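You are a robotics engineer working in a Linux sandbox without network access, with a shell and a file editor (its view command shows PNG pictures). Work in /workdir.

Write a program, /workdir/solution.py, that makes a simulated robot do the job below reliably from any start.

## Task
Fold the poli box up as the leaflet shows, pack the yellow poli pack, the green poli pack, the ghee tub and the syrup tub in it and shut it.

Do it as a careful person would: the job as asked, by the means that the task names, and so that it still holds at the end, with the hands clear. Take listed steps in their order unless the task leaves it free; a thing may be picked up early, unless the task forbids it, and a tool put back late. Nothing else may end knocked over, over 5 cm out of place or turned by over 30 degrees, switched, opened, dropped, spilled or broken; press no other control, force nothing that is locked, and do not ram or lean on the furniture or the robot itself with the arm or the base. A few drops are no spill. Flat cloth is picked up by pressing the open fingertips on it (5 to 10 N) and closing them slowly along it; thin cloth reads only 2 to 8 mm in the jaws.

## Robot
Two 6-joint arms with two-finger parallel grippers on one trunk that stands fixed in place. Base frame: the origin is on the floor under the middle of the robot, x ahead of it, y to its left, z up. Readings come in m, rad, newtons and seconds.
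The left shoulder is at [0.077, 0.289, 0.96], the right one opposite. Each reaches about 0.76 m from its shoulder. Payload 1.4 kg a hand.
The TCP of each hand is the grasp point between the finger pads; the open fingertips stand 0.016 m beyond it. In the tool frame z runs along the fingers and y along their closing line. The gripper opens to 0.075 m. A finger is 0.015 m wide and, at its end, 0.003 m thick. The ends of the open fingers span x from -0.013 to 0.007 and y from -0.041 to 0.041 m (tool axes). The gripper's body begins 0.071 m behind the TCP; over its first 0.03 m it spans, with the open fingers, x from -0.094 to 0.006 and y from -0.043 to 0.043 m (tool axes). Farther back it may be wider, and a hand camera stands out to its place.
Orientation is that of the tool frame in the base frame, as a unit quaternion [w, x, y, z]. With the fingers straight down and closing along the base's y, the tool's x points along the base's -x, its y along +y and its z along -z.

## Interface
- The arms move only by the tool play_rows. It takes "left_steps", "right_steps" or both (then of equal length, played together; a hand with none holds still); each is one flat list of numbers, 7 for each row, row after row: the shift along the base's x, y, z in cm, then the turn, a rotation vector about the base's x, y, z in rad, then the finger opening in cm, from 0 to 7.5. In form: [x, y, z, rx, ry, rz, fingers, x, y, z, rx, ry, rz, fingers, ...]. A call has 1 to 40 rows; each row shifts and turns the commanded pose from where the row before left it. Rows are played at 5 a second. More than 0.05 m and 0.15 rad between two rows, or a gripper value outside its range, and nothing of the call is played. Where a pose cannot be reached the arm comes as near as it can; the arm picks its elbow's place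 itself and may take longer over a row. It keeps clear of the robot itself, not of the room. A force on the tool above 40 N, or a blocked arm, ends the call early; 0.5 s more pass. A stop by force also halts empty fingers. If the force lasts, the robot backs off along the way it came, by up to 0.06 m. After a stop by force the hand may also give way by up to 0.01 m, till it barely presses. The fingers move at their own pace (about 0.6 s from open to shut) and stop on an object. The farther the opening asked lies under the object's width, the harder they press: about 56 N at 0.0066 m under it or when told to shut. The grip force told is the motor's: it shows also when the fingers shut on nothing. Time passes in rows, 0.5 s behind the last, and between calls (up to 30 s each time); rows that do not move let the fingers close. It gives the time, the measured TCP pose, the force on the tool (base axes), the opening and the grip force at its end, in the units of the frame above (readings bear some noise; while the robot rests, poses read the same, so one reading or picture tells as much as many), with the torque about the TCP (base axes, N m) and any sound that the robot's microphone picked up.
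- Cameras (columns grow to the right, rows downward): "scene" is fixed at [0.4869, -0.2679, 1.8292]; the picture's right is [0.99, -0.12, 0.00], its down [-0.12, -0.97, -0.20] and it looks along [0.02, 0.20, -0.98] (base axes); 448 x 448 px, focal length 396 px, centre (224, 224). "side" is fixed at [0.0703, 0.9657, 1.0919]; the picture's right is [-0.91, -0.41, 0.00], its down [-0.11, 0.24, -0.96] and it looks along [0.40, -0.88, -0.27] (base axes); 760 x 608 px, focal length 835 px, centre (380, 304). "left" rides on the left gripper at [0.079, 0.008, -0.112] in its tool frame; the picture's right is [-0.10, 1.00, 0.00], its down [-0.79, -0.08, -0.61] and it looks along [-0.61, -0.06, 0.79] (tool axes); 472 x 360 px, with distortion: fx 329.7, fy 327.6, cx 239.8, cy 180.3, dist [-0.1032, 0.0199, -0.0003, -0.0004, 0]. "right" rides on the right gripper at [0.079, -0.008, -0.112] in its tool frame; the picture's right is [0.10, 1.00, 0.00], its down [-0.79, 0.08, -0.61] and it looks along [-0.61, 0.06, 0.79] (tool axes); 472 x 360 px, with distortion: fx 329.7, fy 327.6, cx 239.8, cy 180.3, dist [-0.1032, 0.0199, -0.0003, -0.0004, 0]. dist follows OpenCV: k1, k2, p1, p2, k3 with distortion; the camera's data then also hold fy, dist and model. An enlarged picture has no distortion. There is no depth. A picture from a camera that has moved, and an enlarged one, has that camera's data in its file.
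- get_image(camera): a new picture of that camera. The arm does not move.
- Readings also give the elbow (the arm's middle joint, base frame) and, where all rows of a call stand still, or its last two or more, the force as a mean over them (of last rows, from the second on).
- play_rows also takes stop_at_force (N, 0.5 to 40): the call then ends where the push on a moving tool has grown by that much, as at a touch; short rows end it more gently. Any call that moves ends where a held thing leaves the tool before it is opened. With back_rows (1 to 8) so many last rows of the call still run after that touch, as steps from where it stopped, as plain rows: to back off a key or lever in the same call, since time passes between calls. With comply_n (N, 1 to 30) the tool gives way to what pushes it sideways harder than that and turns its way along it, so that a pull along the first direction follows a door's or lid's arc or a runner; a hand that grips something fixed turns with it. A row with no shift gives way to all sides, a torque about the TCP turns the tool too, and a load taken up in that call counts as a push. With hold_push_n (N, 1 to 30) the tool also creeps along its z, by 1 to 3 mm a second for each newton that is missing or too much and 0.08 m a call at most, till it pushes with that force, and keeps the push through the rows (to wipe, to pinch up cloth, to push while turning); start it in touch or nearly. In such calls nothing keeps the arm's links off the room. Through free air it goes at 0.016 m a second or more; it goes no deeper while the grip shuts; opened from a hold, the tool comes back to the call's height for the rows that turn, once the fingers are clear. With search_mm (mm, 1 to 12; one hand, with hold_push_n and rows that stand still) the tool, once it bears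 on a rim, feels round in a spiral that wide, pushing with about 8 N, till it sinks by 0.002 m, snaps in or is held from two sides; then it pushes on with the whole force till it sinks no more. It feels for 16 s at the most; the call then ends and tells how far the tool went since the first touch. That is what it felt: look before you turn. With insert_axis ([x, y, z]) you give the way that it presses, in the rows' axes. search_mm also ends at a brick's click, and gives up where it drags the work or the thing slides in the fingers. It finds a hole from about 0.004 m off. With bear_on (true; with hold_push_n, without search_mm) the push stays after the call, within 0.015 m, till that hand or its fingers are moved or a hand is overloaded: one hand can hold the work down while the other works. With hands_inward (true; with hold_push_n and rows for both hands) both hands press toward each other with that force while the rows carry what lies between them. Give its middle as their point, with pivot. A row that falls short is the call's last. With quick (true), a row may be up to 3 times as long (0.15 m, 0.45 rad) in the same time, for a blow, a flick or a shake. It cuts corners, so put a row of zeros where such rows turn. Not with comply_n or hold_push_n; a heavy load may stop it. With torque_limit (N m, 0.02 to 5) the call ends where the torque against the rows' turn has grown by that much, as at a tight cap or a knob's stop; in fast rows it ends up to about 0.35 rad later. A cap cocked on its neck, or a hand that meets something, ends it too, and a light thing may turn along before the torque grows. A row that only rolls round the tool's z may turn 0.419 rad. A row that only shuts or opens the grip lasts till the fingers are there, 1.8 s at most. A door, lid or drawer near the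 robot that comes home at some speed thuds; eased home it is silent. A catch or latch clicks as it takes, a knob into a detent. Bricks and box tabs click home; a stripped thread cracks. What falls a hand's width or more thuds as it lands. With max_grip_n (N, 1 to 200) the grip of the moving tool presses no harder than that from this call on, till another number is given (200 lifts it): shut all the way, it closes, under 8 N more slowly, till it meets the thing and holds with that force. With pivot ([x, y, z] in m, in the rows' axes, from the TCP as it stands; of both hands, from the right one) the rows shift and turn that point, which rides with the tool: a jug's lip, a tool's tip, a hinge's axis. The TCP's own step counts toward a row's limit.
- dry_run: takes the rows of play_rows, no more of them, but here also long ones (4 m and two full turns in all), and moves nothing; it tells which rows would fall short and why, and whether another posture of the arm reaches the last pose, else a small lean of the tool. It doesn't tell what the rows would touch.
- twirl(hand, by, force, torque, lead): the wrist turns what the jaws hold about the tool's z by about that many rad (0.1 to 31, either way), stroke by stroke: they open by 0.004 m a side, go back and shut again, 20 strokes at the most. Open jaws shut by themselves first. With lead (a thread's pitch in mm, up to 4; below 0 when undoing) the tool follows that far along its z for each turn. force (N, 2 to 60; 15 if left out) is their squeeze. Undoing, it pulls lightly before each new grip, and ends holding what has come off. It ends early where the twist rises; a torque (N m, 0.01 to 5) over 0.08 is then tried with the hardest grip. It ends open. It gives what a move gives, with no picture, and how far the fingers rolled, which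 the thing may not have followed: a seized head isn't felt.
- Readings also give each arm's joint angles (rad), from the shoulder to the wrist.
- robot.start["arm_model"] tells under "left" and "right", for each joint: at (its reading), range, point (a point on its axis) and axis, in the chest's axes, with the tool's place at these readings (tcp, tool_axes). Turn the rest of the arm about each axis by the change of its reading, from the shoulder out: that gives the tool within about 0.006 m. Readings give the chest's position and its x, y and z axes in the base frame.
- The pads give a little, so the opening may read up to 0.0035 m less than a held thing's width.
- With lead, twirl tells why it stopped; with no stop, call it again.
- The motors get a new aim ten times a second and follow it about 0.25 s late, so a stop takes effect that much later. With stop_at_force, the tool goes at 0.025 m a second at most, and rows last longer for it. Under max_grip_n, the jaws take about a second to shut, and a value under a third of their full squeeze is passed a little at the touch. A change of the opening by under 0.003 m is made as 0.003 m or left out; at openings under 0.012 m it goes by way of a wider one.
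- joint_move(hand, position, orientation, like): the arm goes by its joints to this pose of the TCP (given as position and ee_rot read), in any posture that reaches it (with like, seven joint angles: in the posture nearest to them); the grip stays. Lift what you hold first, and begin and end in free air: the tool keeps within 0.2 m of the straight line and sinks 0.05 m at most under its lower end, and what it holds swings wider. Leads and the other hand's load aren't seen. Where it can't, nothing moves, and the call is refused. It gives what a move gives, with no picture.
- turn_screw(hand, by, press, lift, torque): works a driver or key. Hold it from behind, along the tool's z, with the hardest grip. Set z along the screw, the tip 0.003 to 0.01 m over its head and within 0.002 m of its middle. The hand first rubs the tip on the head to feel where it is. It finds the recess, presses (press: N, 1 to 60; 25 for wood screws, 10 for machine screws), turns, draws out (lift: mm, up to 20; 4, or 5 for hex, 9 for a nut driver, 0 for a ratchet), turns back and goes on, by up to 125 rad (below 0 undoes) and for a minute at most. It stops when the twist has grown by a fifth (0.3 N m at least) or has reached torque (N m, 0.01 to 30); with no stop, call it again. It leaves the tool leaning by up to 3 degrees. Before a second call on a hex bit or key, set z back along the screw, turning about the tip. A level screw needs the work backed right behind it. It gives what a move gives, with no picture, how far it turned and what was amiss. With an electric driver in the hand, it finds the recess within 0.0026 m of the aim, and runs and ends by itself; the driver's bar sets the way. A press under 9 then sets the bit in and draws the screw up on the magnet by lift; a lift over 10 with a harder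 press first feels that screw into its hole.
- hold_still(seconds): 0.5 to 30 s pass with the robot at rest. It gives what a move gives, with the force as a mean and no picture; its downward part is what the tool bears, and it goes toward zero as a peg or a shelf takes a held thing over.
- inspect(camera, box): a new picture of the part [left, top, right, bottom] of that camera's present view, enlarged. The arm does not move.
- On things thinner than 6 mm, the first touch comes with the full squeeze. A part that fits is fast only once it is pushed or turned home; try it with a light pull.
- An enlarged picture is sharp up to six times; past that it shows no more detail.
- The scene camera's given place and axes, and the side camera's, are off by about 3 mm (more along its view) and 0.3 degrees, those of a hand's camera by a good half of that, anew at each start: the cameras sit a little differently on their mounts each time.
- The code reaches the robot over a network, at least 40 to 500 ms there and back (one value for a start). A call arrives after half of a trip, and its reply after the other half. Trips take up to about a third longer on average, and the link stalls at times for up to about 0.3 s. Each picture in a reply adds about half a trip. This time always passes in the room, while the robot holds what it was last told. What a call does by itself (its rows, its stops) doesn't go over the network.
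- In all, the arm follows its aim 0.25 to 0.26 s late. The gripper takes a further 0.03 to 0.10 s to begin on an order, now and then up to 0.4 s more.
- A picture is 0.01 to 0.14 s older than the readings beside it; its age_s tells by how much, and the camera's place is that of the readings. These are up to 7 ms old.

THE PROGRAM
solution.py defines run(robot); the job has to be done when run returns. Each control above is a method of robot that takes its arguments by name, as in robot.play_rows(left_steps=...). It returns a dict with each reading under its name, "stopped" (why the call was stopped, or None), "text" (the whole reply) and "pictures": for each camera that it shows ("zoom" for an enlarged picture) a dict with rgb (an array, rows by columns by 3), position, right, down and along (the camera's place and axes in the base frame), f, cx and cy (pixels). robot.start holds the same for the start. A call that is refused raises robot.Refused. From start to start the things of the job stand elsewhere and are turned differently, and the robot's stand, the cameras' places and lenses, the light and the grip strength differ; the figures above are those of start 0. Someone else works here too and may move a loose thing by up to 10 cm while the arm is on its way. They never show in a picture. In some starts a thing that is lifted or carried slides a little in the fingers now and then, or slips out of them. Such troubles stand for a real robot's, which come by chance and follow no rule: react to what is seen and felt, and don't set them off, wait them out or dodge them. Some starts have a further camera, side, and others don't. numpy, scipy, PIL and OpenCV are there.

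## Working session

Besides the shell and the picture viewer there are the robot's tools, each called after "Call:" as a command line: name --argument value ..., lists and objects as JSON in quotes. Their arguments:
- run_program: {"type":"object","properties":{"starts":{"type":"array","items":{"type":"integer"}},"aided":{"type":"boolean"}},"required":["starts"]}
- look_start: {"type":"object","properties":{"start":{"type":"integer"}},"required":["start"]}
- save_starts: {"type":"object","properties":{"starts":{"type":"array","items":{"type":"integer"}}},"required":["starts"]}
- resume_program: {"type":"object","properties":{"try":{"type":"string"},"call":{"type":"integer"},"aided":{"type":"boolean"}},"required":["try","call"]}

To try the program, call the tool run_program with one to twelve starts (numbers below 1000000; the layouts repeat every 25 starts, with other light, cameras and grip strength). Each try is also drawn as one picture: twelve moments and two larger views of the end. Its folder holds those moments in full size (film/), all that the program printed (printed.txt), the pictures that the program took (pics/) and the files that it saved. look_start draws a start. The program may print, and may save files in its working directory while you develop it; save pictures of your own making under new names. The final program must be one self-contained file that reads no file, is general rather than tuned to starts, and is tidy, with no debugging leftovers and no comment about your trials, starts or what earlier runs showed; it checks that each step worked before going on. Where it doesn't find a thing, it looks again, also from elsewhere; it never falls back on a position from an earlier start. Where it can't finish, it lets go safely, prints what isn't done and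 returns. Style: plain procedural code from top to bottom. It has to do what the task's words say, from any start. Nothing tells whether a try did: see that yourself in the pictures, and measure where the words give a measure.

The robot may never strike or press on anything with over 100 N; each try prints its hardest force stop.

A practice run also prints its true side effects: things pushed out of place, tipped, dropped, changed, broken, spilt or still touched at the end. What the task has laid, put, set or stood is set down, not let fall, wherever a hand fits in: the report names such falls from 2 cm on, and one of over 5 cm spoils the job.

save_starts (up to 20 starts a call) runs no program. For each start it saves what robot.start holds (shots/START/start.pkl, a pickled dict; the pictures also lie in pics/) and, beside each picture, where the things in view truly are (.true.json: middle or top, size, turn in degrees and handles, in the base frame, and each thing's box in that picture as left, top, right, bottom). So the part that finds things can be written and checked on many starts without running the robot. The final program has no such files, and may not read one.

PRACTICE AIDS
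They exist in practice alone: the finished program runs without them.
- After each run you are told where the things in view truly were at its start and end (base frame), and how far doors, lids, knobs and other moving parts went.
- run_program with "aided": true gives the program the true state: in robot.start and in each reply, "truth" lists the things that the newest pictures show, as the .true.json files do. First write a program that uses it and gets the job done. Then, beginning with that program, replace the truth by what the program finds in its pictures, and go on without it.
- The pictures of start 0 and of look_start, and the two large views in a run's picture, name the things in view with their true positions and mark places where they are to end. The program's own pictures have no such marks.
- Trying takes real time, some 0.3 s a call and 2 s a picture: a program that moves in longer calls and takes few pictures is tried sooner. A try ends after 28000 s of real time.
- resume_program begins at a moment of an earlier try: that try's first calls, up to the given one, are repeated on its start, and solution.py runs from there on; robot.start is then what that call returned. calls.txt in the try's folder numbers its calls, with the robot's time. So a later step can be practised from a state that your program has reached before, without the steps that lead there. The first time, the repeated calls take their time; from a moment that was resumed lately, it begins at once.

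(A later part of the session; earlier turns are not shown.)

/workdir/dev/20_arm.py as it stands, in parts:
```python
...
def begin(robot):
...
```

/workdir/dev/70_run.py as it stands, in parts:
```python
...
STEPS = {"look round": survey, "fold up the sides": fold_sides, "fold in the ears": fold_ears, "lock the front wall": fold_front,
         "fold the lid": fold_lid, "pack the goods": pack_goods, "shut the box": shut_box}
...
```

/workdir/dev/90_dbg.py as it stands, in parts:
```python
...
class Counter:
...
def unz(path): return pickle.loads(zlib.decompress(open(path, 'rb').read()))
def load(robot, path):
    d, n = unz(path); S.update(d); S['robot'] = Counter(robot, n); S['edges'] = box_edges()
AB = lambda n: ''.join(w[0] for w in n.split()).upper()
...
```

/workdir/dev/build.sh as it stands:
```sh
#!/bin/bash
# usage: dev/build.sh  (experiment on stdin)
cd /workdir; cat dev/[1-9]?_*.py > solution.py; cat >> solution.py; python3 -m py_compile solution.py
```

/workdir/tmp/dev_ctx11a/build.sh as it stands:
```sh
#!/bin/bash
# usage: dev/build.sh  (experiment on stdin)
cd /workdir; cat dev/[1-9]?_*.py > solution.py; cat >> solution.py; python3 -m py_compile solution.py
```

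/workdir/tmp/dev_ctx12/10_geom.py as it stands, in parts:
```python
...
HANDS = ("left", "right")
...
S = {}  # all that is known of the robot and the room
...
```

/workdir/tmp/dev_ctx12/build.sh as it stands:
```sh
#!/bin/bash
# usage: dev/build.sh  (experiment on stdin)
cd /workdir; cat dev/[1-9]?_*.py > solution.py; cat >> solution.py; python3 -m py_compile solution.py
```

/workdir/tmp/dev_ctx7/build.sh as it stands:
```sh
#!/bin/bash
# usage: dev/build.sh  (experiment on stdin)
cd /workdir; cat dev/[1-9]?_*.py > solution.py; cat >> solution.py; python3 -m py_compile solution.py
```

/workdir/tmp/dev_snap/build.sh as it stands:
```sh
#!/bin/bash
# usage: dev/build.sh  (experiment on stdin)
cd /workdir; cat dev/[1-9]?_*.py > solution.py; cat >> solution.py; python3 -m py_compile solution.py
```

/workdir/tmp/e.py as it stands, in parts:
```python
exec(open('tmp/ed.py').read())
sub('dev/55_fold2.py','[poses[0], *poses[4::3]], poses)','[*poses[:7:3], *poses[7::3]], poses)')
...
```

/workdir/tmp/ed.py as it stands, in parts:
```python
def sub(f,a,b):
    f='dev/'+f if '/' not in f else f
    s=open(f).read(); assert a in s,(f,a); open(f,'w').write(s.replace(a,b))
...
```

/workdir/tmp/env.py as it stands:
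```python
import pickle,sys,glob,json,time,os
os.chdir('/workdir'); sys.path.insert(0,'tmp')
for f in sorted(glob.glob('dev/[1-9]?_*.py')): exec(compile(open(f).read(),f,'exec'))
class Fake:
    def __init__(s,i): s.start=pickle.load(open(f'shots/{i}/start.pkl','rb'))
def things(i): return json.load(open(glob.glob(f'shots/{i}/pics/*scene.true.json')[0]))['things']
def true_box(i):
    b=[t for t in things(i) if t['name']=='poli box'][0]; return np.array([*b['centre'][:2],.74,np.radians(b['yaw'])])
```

```bash
cd /workdir; python3 - <<'E'
exec(open('tmp/ed.py').read())
sub('dev/90_dbg.py',"d, n = unz(path); S.update(d);","d, n = unz(path); S.update(d); S.setdefault('setbacks', {h: [] for h in HANDS});")
E
cat dev/42_room.py; (tmp/allideal.sh 0 7 21 2 3 5 11 13 14 23 24 0 1 4 10 18 20 > /dev/null 2>&1 &)
```

```text
# ---------------------------------------------------------------- the room

LEAFLET = np.array([0.21, 0.185, 0.258])  # half its width, and how far back and up its sheet slopes
PACK, TUB, TRAY = np.array([62.5, 23, 13]), np.array([21, 21, 15.5]), np.array([130, 100, 6])  # half sizes, mm
LABEL = np.array([5.5, 5.0])  # the border about a pack's label
# in the order of packing: half size and place in the box
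GOODS = {"yellow poli pack": (PACK, (0, -50)), "green poli pack": (PACK, (0, 4)),
         "ghee tub": (TUB, (-36, 54)), "syrup tub": (TUB, (36, 54))}


def robot_mask(cam):
    """What the robot covers in a picture of the scene camera."""
    mask = np.zeros(cam["rgb"].shape[:2], np.uint8)
    paint(mask, cam, np.array([(x, y, z) for x in (-0.06, 0.18) for y in (-0.44, 0.44) for z in (0.779, 0.9)]))
    for hand in HANDS:
        for middle, radius in zip(balls(hand, joints(hand), gap(hand)), RADII):
            size = (radius + 0.012 + 0.01 * (radius > 0.04)) * cam["f"] / ((middle - cam["position"]) @ cam["axes"][:, 2])
            cv2.circle(mask, project(cam, middle).round().astype(int).tolist(), int(size) + 1, 1, -1)
    return mask > 0


def cells(points):
    """Indices of points in the table plan."""
    index = np.round((np.asarray(points)[..., :2] - PLAN[:2]) / PLAN[2]).astype(int)
    return tuple(np.moveaxis(np.clip(index, 0, np.array(PLAN[3:]) - 1), -1, 0))


def fill(outlines):
    """The cells of the table plan within polygons."""
    mask = np.zeros(PLAN[3:], np.uint8)
    for outline in outlines:
        cv2.fillPoly(mask, [np.round((np.asarray(outline)[:, :2] - PLAN[:2]) / PLAN[2]).astype(np.int32)[:, ::-1].copy()], 1)
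    return mask > 0


def hull(mask):
    return cv2.convexHull((np.argwhere(mask) * PLAN[2] + PLAN[:2]).astype(np.float32))[:, 0]


def largest(mask):
    labels = ndimage.label(mask)[0]
    return mask & (labels == np.argmax(np.r_[0, np.bincount(labels.ravel())[1:]]))


def distances(mask):
    """How far (mm) each cell of the plan is from the marked ones."""
    return np.minimum(cv2.distanceTransform(np.uint8(~mask), cv2.DIST_L2, 5), 300) * PLAN[2] / MM


def rectangle(mask):
    """The pose of the least rectangle about cells of the plan, with its x along its length."""
    middle, size, degrees = cv2.minAreaRect(hull(mask))
    return np.array([*middle, S["box"][2], np.radians(degrees + 90 * (size[1] > size[0]))])


def footprint(pose, half):
    return to_world(np.array([(1, 1, 0), (1, -1, 0), (-1, -1, 0), (-1, 1, 0)]) * half, pose)


def solid(pose, half):
    return block(pose[:3] + EZ * half[2] * MM, rot(EZ * pose[3]), half * MM)


def tray_solid():
    return solid(S["tray"], TRAY + [0, 0, 12])


def in_frame(pose, points):
    """Points (mm) in the frame of a thing."""
    return (points - pose[:3]) @ rot(EZ * pose[3]) / MM


def carrier(name):
    """What one of the goods lies on: the box, the tray or the table."""
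    for thing, half in (("box", [90, 95]), ("tray", TRAY[:2])):
        if (np.abs(in_frame(S[thing], S["goods"][name][:3])[:2]) < half).all():
            return thing
    return "table"


def find_leaflet(cams, blank):
    """The middle of the foot of the leaflet's sheet and the way it faces, or None."""
    def rim(out):
        u, v = np.linspace(-0.95, 0.95, 14), np.linspace(0.05, 0.7, 6)
        sides = [np.c_[0 * v + sign * (1 + out), v, v] for sign in (-1, 1)]
        return np.vstack([np.c_[u, 0 * u - out, 0 * u + max(0, -out)], *sides]) * LEAFLET

    u, v = (g.ravel() for g in np.meshgrid(np.linspace(-0.8, 0.8, 6), [0.2, 0.45, 0.7]))
    inner, outer = np.vstack([rim(-0.025), rim(-0.06), np.c_[u, v, v] * LEAFLET]), np.vstack([rim(0.03), rim(0.12)])
    maps, corners = [], np.array([(*point, TABLE) for point in hull(blank)])
    for cam in cams:
        rgb = cam["rgb"].astype(np.float32) / np.float32(S["paper"][cam.get("hand", "scene")])
        white = (rgb[..., 2] > 0.9 * rgb[..., 0]) & (rgb.min(2) > 0.55)
        white = ndimage.gaussian_filter(ndimage.binary_closing(white, iterations=2) * 2.0 - 1, 1.2)
        own = np.zeros(white.shape, np.uint8)
        paint(own, cam, corners)
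        maps.append(np.where(cam["hidden"], 0, np.where(own, -1, white)).astype(np.float32))

    def score(poses):
        return sum(sign * np.nansum(probe(white, cam, placed(points / MM, poses)), 1)
                   for cam, white in zip(cams, maps) for sign, points in ((1, inner), (-1, outer)))

    poses = np.mgrid[0.25:1.0:0.02, -0.5:0.8:0.02, 0:1, -2.2:0.3:0.08].reshape(4, -1).T + [0, 0, TABLE, 0]
    for step in (0.005, 0.002, 0.002, 0):
        scores = np.concatenate([score(part) for part in np.array_split(poses, len(poses) // 2000 + 1)])
        best = poses[scores.argmax()]
        poses = best + np.mgrid[-3:4, -3:4, 0:1, -3:4].reshape(4, -1).T * step * np.array([1, 1, 0, 4])
    return best if scores.max() > 50 else None


def front_edge(table, seen):
    """The line before the robot where the cells that look like table begin: its normal, and how far off it is."""
    points, votes, best = plan_points(0)[seen], table[seen] * 2.0 - 1, (0, EX, 0)
    for degrees in np.arange(-65, 65, 0.5):
        inward = turn(EZ, degrees) @ EX
        sums = np.cumsum(np.histogram(points @ inward, 250, (-0.1, 0.4), weights=votes)[0])
        steps = sums[30:] - 2 * sums[15:-15] + sums[:-30]
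        best = max(best, (steps.max(), inward, 0.002 * (steps.argmax() + 16) - 0.1), key=lambda entry: entry[0])
    return best[1], best[2] + 0.004


def read_room(cams, close_ups=(), back_views=()):
    """Where the table is and what stands on it, from scene pictures of the flat blank; hand pictures fill in what those miss."""
    blank = fill([to_world(np.c_[panel[3], np.zeros(len(panel[3]))]) for panel in PANELS.values()])
    view, seen, overlooked = np.zeros((*PLAN[3:], 3)), fill([]), fill([])
    for cam in [*cams[::-1], *close_ups]:
        new = ~seen & (plan_view(dict(cam, rgb=~cam["hidden"] * np.float32(1)), TABLE) > 0.99)
        if "hand" in cam:
            new &= plan_points(0)[..., 0] > 0.3
            view[new] = plan_view(cam, TABLE)[new] * S["paper"]["scene"] / S["paper"][cam["hand"]]
        else:
            view[new], overlooked = plan_view(cam, TABLE)[new], overlooked | new
        seen |= new
    view = ndimage.gaussian_filter(view, (1, 1, 0)) + 4
    paper = S["paper"]["scene"] = np.median(view[blank & seen], 0)
    tint = np.log(view[..., ::2] / view[..., 1:2])
    ring = ndimage.binary_dilation(blank, iterations=12) & ~ndimage.binary_dilation(blank, iterations=3) & seen
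    wood = np.median(tint[ring & (tint[..., 0] - tint[..., 1] > np.log(paper[0] / paper[2]) + 0.12)], 0)
    sunlit = (view[..., 0] > 240) & (view[..., 2] < 0.8 * view[..., 0]) & (view[..., 1] > 0.7 * view[..., 0])
    table = seen & ((np.abs(tint - wood) < [0.11, 0.13]).all(-1) & (view[..., 1] > 0.22 * paper[1]) | sunlit)
    table = ndimage.binary_opening(table | ndimage.binary_dilation(blank, iterations=2), iterations=2)
    labels = ndimage.label(table)[0]
    table &= np.bincount(labels.ravel(), overlooked.ravel())[labels] > 2500
    sure = table & ~ndimage.binary_dilation(blank, iterations=3) | ndimage.binary_erosion(blank, iterations=12)
    teal = seen & (distances(fill([hull(sure)])) < 60) & (tint[..., 0] - np.log(paper[0] / paper[1]) < -0.3)
    S["tray"] = rectangle(teal & ndimage.binary_fill_holes(largest(ndimage.binary_closing(teal, iterations=3))))
    known = [footprint(S["tray"], TRAY)]
    inward, edge = front_edge(table, overlooked & ~ndimage.binary_dilation(blank | fill(known), iterations=3))
    outline = hull((sure | fill([footprint(S["tray"], TRAY - 10)])) & (plan_points(0) @ inward > edge))
    top = fill([outline])
    things = ndimage.binary_opening(top & seen & ~table & (np.abs(tint - wood) > 0.2).any(-1), iterations=5)
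    leaflet = find_leaflet([*cams, *back_views], blank)
    if leaflet is not None:
        foot, M = leaflet[:3], rot(EZ * leaflet[3])
        A, b = block(foot + M @ (LEAFLET * [0, 0.5, 0.5]), M, LEAFLET * [1, 0.55, 0.53])
        face = M @ unit([0, -LEAFLET[2], LEAFLET[1]])
        S["room"]["leaflet"] = np.vstack([A, face]), np.r_[b, face @ foot + 0.005]
        sheet = foot + np.array([(1, 0, 0), (1, 1, 1), (-1, 1, 1), (-1, 0, 0)]) * LEAFLET @ M.T
        eye = cams[0]["position"]
        known.append(eye + (sheet - eye) * (eye[2] - TABLE) / (eye[2] - sheet[:, 2:]))
    things = ndimage.binary_opening(things & ~ndimage.binary_dilation(fill(known), iterations=8), iterations=4)
    trunk = np.linalg.norm(plan_points(0), axis=-1) < 0.11
    things = distances(distances(things) > 45) > 30  # gaps are closed, and a rim is added where the table's colour is mirrored
    S["clutter"], S["top"], S["inward"] = distances(things | trunk), distances(~top), inward
    for hand, way in zip(HANDS, np.outer([1, -1], cross(EZ, inward))):  # beyond the table's ends there may be a wall
        S["room"][hand] = -way[None], np.array([-max(S["feet"][hand][0] @ way + 0.235, (outline @ way[:2]).max())])


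def look_over(place, distances, count):
    """Hand pictures of a part of the table which the scene camera may not take in."""
    hand, pictures = HANDS[int(place[1] < 0)], []
    for pose in viewpoints(hand, place, distances, count, 0.3):
        travel(hand, pose, 130)
        pictures.append(corrected(hand_picture(hand)))
    park(hand)
    return pictures


def outline_points(angles, names=PANELS, step=15):
    """Points along the edges of the panels, in the box frame."""
    frames, points = panel_frames(angles), []
    for name in names:
        flat = np.vstack([along_outline(PANELS[name][3], step)[0], PANELS[name][3]])
        points.append(np.c_[flat, np.full(len(flat), CARD / 2)] @ frames[name][0].T + frames[name][1])
    return np.vstack(points)


def swept(states):
    return np.vstack([outline_points({**S["angles"], **state}, step=25) for state in states])


def placed(points, boxes):
    """Points of the box frame in the base frame, for each of many poses of the box."""
    c, s, (x, y, z) = np.cos(boxes[:, 3:]), np.sin(boxes[:, 3:]), np.asarray(points, float).T * MM
    return np.stack([c * x - s * y, s * x + c * y, z + 0 * c], -1) + boxes[:, None, :3]


def floor_room(name):
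    """How far each cell of the plan is from what lies on the table, other than this thing and its load."""
    outlines = [footprint(pose, GOODS[k][0]) for k, pose in S["goods"].items() if carrier(k) == "table"]
    if name != "tray":
        outlines.append(footprint(S["tray"], TRAY))
    else:
        lows = [to_world(points[points[:, 2] < 45]) for points in (outline_points(S["angles"], [panel], 5) for panel in PANELS)]
        outlines += [cv2.convexHull(low[:, :2].astype(np.float32))[:, 0] for low in lows if len(low)]
    return distances(fill(outlines))


def footing(name, poses, shapes=()):
    """How well the table bears the box or the tray at many poses: 10 is safe. A tipped box bears on the wall that is down."""
    def inside(*points):
        return S["top"][cells(placed([(*point, 0) for point in points], poses))].min(1)

    x, y = (80, 85) if name == "box" else (105, 75)
    margins = [inside((x, y), (x, -y), (-x, y), (-x, -y)) + 6, (inside((0, 80 * (name == "box"))) - 20) / 3]
    return np.min(margins + [inside((0, 185 * np.sign(shape["base"]))) / 2 for shape in shapes if "base" in shape], 0)


def elbow_room(name, poses, points, floor=None, shapes=()):
    """How far (mm) points of the box or the tray keep from all else, and no more than its footing, at many poses."""
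    world, floor = placed(points, poses), floor_room(name) if floor is None else floor
    gaps = [floor[cells(world[:, points[:, 2] < 45])].min(1), S["clutter"][cells(world[:, points[:, 2] < 120])].min(1),
            footing(name, poses, shapes)]
    gaps += [(A @ world.swapaxes(1, 2) - b[:, None]).max(1).min(1) / MM for A, b in (SHELF, *S["room"].values())]
    return np.min(gaps, 0)
```

```bash
cd /workdir; dev/build.sh <<'E'
def run(robot):
    sys.stdout = open('log.txt', 'w', buffering=1)
    try:
        begin(Counter(robot)); STEPS['look round']()
        print('room', list(S['room']))
    except Exception: traceback.print_exc(file=sys.stdout)
E
cat tmp/rm.py; cat tmp/L; sleep 60; tail -n 3 tmp/ideal/21.txt tmp/ideal/2.txt
```

```text
exec(open('/workdir/tmp/env.py').read())
from PIL import Image
ims=[]
for r in sys.argv[1:]:
    R=f'/workdir/runs/{r}/'
    d,n=unz(sorted(glob.glob(R+'state_*'),key=lambda f:int(f.split('_')[-1][:-4]))[0]); S.update(d)
    v=np.clip(plan_view(corrected(S['scene']),TABLE),0,255).astype(np.uint8).copy()
    for m,c in ((S['clutter']==0,(255,0,0)),(S['top']>0,(0,0,255))):
        cv2.drawContours(v,cv2.findContours(np.uint8(m),cv2.RETR_LIST,cv2.CHAIN_APPROX_NONE)[0],-1,c,1)
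    ims.append(cv2.resize(v[::-1,::-1],None,fx=1.6,fy=1.6))
Image.fromarray(np.vstack([np.hstack(ims[i:i+2]) for i in range(0,len(ims),2)])).save('tmp/a.png')
print(ims[0].shape)
#!/bin/bash
# compact log
sed -E "s/'stops so far[^']*'(, )?//" "$1" | grep -v '\[\]$' | grep -v '^@.* done' | grep -v '^[01]\.[0-9][0-9] ' | sed -E 's/ \(the readings are from.*//; s/_\/g\///g; s/ cpu [0-4]$//; s/ +/ /g' | cut -c1-${W:-170}
==> tmp/ideal/21.txt <==
  slide tray [680, -226, 39] -> [620, -166, 59]
-- tray_home 0s rows 5051
DONE 21

==> tmp/ideal/2.txt <==
  slide tray [546, -135, 46] -> [506, -35, 56]
-- tray_home 1s rows 5241
DONE 2
```

Call:
run_program --starts '[120,218,113,118]' --aided true

```text
start 120: the program ran to its end; ended at 164 s after 53 calls; force stops 0; side effects: none; picture: runs/106_start120/film.png
truly, at the start (base frame, m): poli box middle [0.44, 0.202, 0.741], turned 14.0 degrees; poli pack middle [0.469, -0.125, 0.757], turned -91.0 degrees; poli box inside top [0.439, 0.203, 0.743], turned 14.0 degrees; poli pack middle [0.389, -0.123, 0.757], turned -91.0 degrees; ghee tub middle [0.305, -0.077, 0.759], turned -91.0 degrees; syrup tub middle [0.304, -0.167, 0.759], turned -91.0 degrees; poli box left side middle [0.327, 0.173, 0.741], turned to 0.0 degrees (shut 90.0, open 0.0); poli box left front ear middle [0.358, 0.055, 0.741], turned to -0.0 degrees (shut 90.0, open 0.0); poli box front wall middle [0.469, 0.085, 0.741], turned to -0.0 degrees (shut 90.0, open 0.0); order tray middle [0.384, -0.123, 0.746], turned -91.0 degrees; poli box left back ear middle [0.298, 0.29, 0.741], turned to 0.0 degrees (shut 90.0, open 0.0); poli box wall top middle [0.476, 0.058, 0.741], turned to -0.0 degrees (shut 90.0, open 0.0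); poli box inner wall middle [0.482, 0.032, 0.741], turned to 0.0 degrees (shut 90.0, open 0.0); poli box back wall middle [0.41, 0.319, 0.741], turned to -0.0 degrees (shut 90.0, open 0.0); poli box right side middle [0.552, 0.23, 0.741], turned to 0.0 degrees (shut 90.0, open 0.0); poli box right front ear middle [0.582, 0.111, 0.741], turned to -0.0 degrees (shut 90.0, open 0.0)
truly, at the end (base frame, m): poli box middle [0.44, 0.202, 0.741], turned 14.0 degrees; poli pack middle [0.469, -0.125, 0.757], turned -91.0 degrees; poli box inside top [0.439, 0.203, 0.743], turned 14.0 degrees; poli pack middle [0.389, -0.123, 0.757], turned -91.0 degrees; ghee tub middle [0.305, -0.077, 0.759], turned -91.0 degrees; syrup tub middle [0.304, -0.167, 0.759], turned -91.0 degrees
truly, parts that move: poli box left side turns from 90 (shut) to 0 (open) degrees: 0 at the start, 0 to 0 on the way, 0 at the end; poli box left front ear turns from 90 (shut) to 0 (open) degrees: -0 at the start, -0 to -0 on the way, -0 at the end; poli box front wall turns from 90 (shut) to 0 (open) degrees: -0 at the start, -0 to -0 on the way, -0 at the end; poli box left back ear turns from 90 (shut) to 0 (open) degrees: 0 at the start, 0 to 0 on the way, 0 at the end; poli box wall top turns from 90 (shut) to 0 (open) degrees: -0 at the start, -0 to -0 on the way, -0 at the end; poli box inner wall turns from 90 (shut) to 0 (open) degrees: 0 at the start, 0 to 0 on the way, 0 at the end; poli box back wall turns from 90 (shut) to 0 (open) degrees: -0 at the start, -0 to -0 on the way, -0 at the end; poli box right side turns from 90 (shut) to 0 (open) degrees: 0 at the start, 0 to 0 on the way, 0 at the end

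start 218: the program ran to its end; ended at 177 s after 52 calls; force stops 0; side effects: none; picture: runs/106_start218/film.png
truly, at the start (base frame, m): poli box middle [0.469, 0.196, 0.741], turned 4.0 degrees; poli pack middle [0.553, -0.135, 0.757], turned -92.0 degrees; poli box inside top [0.469, 0.198, 0.743], turned 4.0 degrees; poli pack middle [0.474, -0.132, 0.757], turned -92.0 degrees; ghee tub middle [0.39, -0.083, 0.759], turned -92.0 degrees; syrup tub middle [0.387, -0.173, 0.759], turned -92.0 degrees; poli box left side middle [0.353, 0.189, 0.741], turned to 0.0 degrees (shut 90.0, open 0.0); poli box left front ear middle [0.361, 0.067, 0.741], turned to -0.0 degrees (shut 90.0, open 0.0); poli box left back ear middle [0.346, 0.309, 0.741], turned to 0.0 degrees (shut 90.0, open 0.0); poli box front wall middle [0.476, 0.076, 0.741], turned to -0.0 degrees (shut 90.0, open 0.0); order tray middle [0.469, -0.131, 0.746], turned -92.0 degrees; poli box wall top middle [0.478, 0.049, 0.741], turned to -0.0 degrees (shut 90.0, open 0.0); poli box back wall middle [0.461, 0.317, 0.741], turned to -0.0 degrees (shut 90.0, open 0.0); poli box inner wall middle [0.48, 0.022, 0.741], turned to 0.0 degrees (shut 90.0, open 0.0); poli box right side middle [0.584, 0.204, 0.741], turned to 0.0 degrees (shut 90.0, open 0.0); poli box right front ear middle [0.592, 0.081, 0.741], turned to -0.0 degrees (shut 90.0, open 0.0)
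truly, at the end (base frame, m): poli box middle [0.469, 0.196, 0.741], turned 4.0 degrees; poli pack middle [0.553, -0.135, 0.757], turned -92.0 degrees; poli box inside top [0.469, 0.198, 0.743], turned 4.0 degrees; poli pack middle [0.474, -0.132, 0.757], turned -92.0 degrees; ghee tub middle [0.39, -0.083, 0.759], turned -92.0 degrees; syrup tub middle [0.387, -0.173, 0.759], turned -92.0 degrees
truly, parts that move: poli box left side turns from 90 (shut) to 0 (open) degrees: 0 at the start, 0 to 0 on the way, 0 at the end; poli box left front ear turns from 90 (shut) to 0 (open) degrees: -0 at the start, -0 to -0 on the way, -0 at the end; poli box left back ear turns from 90 (shut) to 0 (open) degrees: 0 at the start, 0 to 0 on the way, 0 at the end; poli box front wall turns from 90 (shut) to 0 (open) degrees: -0 at the start, -0 to -0 on the way, -0 at the end; poli box wall top turns from 90 (shut) to 0 (open) degrees: -0 at the start, -0 to -0 on the way, -0 at the end; poli box back wall turns from 90 (shut) to 0 (open) degrees: -0 at the start, -0 to -0 on the way, -0 at the end; poli box inner wall turns from 90 (shut) to 0 (open) degrees: 0 at the start, 0 to 0 on the way, 0 at the end; poli box right side turns from 90 (shut) to 0 (open) degrees: 0 at the start, 0 to 0 on the way, 0 at the end

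start 113: the program ran to its end; ended at 176 s after 52 calls; force stops 0; side effects: none; picture: runs/106_start113/film.png
truly, at the start (base frame, m): poli box middle [0.256, 0.18, 0.741], turned 57.0 degrees; poli pack middle [0.614, 0.087, 0.757], turned -37.0 degrees; poli box inside top [0.254, 0.181, 0.743], turned 57.0 degrees; poli pack middle [0.566, 0.023, 0.757], turned -37.0 degrees; ghee tub middle [0.48, -0.019, 0.759], turned -37.0 degrees; syrup tub middle [0.552, -0.072, 0.759], turned -37.0 degrees; poli box left front ear middle [0.297, 0.017, 0.741], turned to -0.0 degrees (shut 90.0, open 0.0); poli box right side middle [0.318, 0.277, 0.741], turned to 0.0 degrees (shut 90.0, open 0.0); poli box right front ear middle [0.421, 0.211, 0.741], turned to -0.0 degrees (shut 90.0, open 0.0); poli box right back ear middle [0.217, 0.342, 0.741], turned to 0.0 degrees (shut 90.0, open 0.0); poli box front wall middle [0.357, 0.115, 0.741], turned to -0.0 degrees (shut 90.0, open 0.0); poli box back wall middle [0.154, 0.245, 0.741], turned to -0.0 degrees (shut 90.0, open 0.0); poli box inner wall middle [0.403, 0.086, 0.741], turned to 0.0 degrees (shut 90.0, open 0.0); poli box wall top middle [0.38, 0.1, 0.741], turned to -0.0 degrees (shut 90.0, open 0.0); poli box left side middle [0.193, 0.082, 0.741], turned to 0.0 degrees (shut 90.0, open 0.0); box leaflet middle [0.533, 0.439, 0.873], turned -42.0 degrees
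truly, at the end (base frame, m): poli box middle [0.256, 0.18, 0.741], turned 57.0 degrees; poli pack middle [0.614, 0.087, 0.757], turned -37.0 degrees; poli box inside top [0.254, 0.181, 0.743], turned 57.0 degrees; poli pack middle [0.566, 0.023, 0.757], turned -37.0 degrees; ghee tub middle [0.48, -0.019, 0.759], turned -37.0 degrees; syrup tub middle [0.552, -0.072, 0.759], turned -37.0 degrees
truly, parts that move: poli box left front ear turns from 90 (shut) to 0 (open) degrees: -0 at the start, -0 to -0 on the way, -0 at the end; poli box right side turns from 90 (shut) to 0 (open) degrees: 0 at the start, 0 to 0 on the way, 0 at the end; poli box right front ear turns from 90 (shut) to 0 (open) degrees: -0 at the start, -0 to -0 on the way, -0 at the end; poli box right back ear turns from 90 (shut) to 0 (open) degrees: 0 at the start, 0 to 0 on the way, 0 at the end; poli box front wall turns from 90 (shut) to 0 (open) degrees: -0 at the start, -0 to -0 on the way, -0 at the end; poli box back wall turns from 90 (shut) to 0 (open) degrees: -0 at the start, -0 to -0 on the way, -0 at the end; poli box inner wall turns from 90 (shut) to 0 (open) degrees: 0 at the start, 0 to 0 on the way, 0 at the end; poli box wall top turns from 90 (shut) to 0 (open) degrees: -0 at the start, -0 to -0 on the way, -0 at the end

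start 118: the program ran to its end; ended at 169 s after 52 calls; force stops 0; side effects: none; picture: runs/106_start118/film.png
truly, at the start (base frame, m): poli box middle [0.469, 0.196, 0.741], turned 4.0 degrees; poli pack middle [0.553, -0.135, 0.757], turned -92.0 degrees; poli box inside top [0.469, 0.198, 0.743], turned 4.0 degrees; poli pack middle [0.474, -0.132, 0.757], turned -92.0 degrees; ghee tub middle [0.39, -0.083, 0.759], turned -92.0 degrees; syrup tub middle [0.387, -0.173, 0.759], turned -92.0 degrees; poli box left front ear middle [0.361, 0.067, 0.741], turned to -0.0 degrees (shut 90.0, open 0.0); poli box left side middle [0.353, 0.189, 0.741], turned to 0.0 degrees (shut 90.0, open 0.0); poli box front wall middle [0.476, 0.076, 0.741], turned to -0.0 degrees (shut 90.0, open 0.0); poli box wall top middle [0.478, 0.049, 0.741], turned to -0.0 degrees (shut 90.0, open 0.0); order tray middle [0.469, -0.131, 0.746], turned -92.0 degrees; poli box left back ear middle [0.346, 0.309, 0.741], turned to 0.0 degrees (shut 90.0, open 0.0); poli box inner wall middle [0.48, 0.022, 0.741], turned to 0.0 degrees (shut 90.0, open 0.0); poli box back wall middle [0.461, 0.317, 0.741], turned to -0.0 degrees (shut 90.0, open 0.0); poli box right front ear middle [0.592, 0.081, 0.741], turned to -0.0 degrees (shut 90.0, open 0.0); poli box right side middle [0.584, 0.204, 0.741], turned to 0.0 degrees (shut 90.0, open 0.0)
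truly, at the end (base frame, m): poli box middle [0.469, 0.196, 0.741], turned 4.0 degrees; poli pack middle [0.553, -0.135, 0.757], turned -92.0 degrees; poli box inside top [0.469, 0.198, 0.743], turned 4.0 degrees; poli pack middle [0.474, -0.132, 0.757], turned -92.0 degrees; ghee tub middle [0.39, -0.083, 0.759], turned -92.0 degrees; syrup tub middle [0.387, -0.173, 0.759], turned -92.0 degrees
truly, parts that move: poli box left front ear turns from 90 (shut) to 0 (open) degrees: -0 at the start, -0 to -0 on the way, -0 at the end; poli box left side turns from 90 (shut) to 0 (open) degrees: 0 at the start, 0 to 0 on the way, 0 at the end; poli box front wall turns from 90 (shut) to 0 (open) degrees: -0 at the start, -0 to -0 on the way, -0 at the end; poli box wall top turns from 90 (shut) to 0 (open) degrees: -0 at the start, -0 to -0 on the way, -0 at the end; poli box left back ear turns from 90 (shut) to 0 (open) degrees: 0 at the start, 0 to 0 on the way, 0 at the end; poli box inner wall turns from 90 (shut) to 0 (open) degrees: 0 at the start, 0 to 0 on the way, 0 at the end; poli box back wall turns from 90 (shut) to 0 (open) degrees: -0 at the start, -0 to -0 on the way, -0 at the end; poli box right front ear turns from 90 (shut) to 0 (open) degrees: -0 at the start, -0 to -0 on the way, -0 at the end
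```

```bash
cd /workdir; tail -qn 2 runs/106_start*/log.txt; python3 tmp/rm.py 106_start120 106_start218 106_start113 106_start118; python3 - <<'E'
exec(open('/workdir/tmp/env.py').read())
for r in '120 218 113 118'.split():
    d,n=unz(glob.glob(f'runs/106_start{r}/state_*')[0]); A,b=d['room']['leaflet']; print(r, np.round((b[:3]-b[3:6])/2@A[:3],3), np.degrees(np.arctan2(A[0,1],A[0,0])).round())
E
grep -h -A0 leaflet shots/218/*.true.json shots/20/*.true.json 2>/dev/null | head -3; grep -c . tmp/ideal/*.txt | head -0; tail -qn1 tmp/ideal/{21,2,3,5,11,13,14,23,24,0,1,4,10,18,20}.txt
```

```text
@52 stage look round t=172 real=132
room ['leaflet', 'left', 'right']
@52 stage look round t=166 real=138
room ['leaflet', 'left', 'right']
@53 stage look round t=161 real=123
room ['leaflet', 'left', 'right']
@52 stage look round t=173 real=140
room ['leaflet', 'left', 'right']
(534, 854, 3)
120 [0.8 0.1 0.9] -97.0
218 [0.8 0.1 0.9] -110.0
113 [0.5 0.4 0.9] -42.0
118 [0.8 0.1 0.9] -110.0
DONE 21
DONE 2
TROUBLE the left side will not stay folded
DONE 5
DONE 11
TROUBLE the front wall's tabs are not home
DONE 14
DONE 23
DONE 24
DONE 0
DONE 1
pack yellow poli pack r c0 [-178, -256, 14] t0 r-98 r c0 [-50, 9, 13] t0 r103 0 (0, 3)
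  slide tray [386, -121, 97] -> [366, -361, 97]
DONE 18
DONE 20
```

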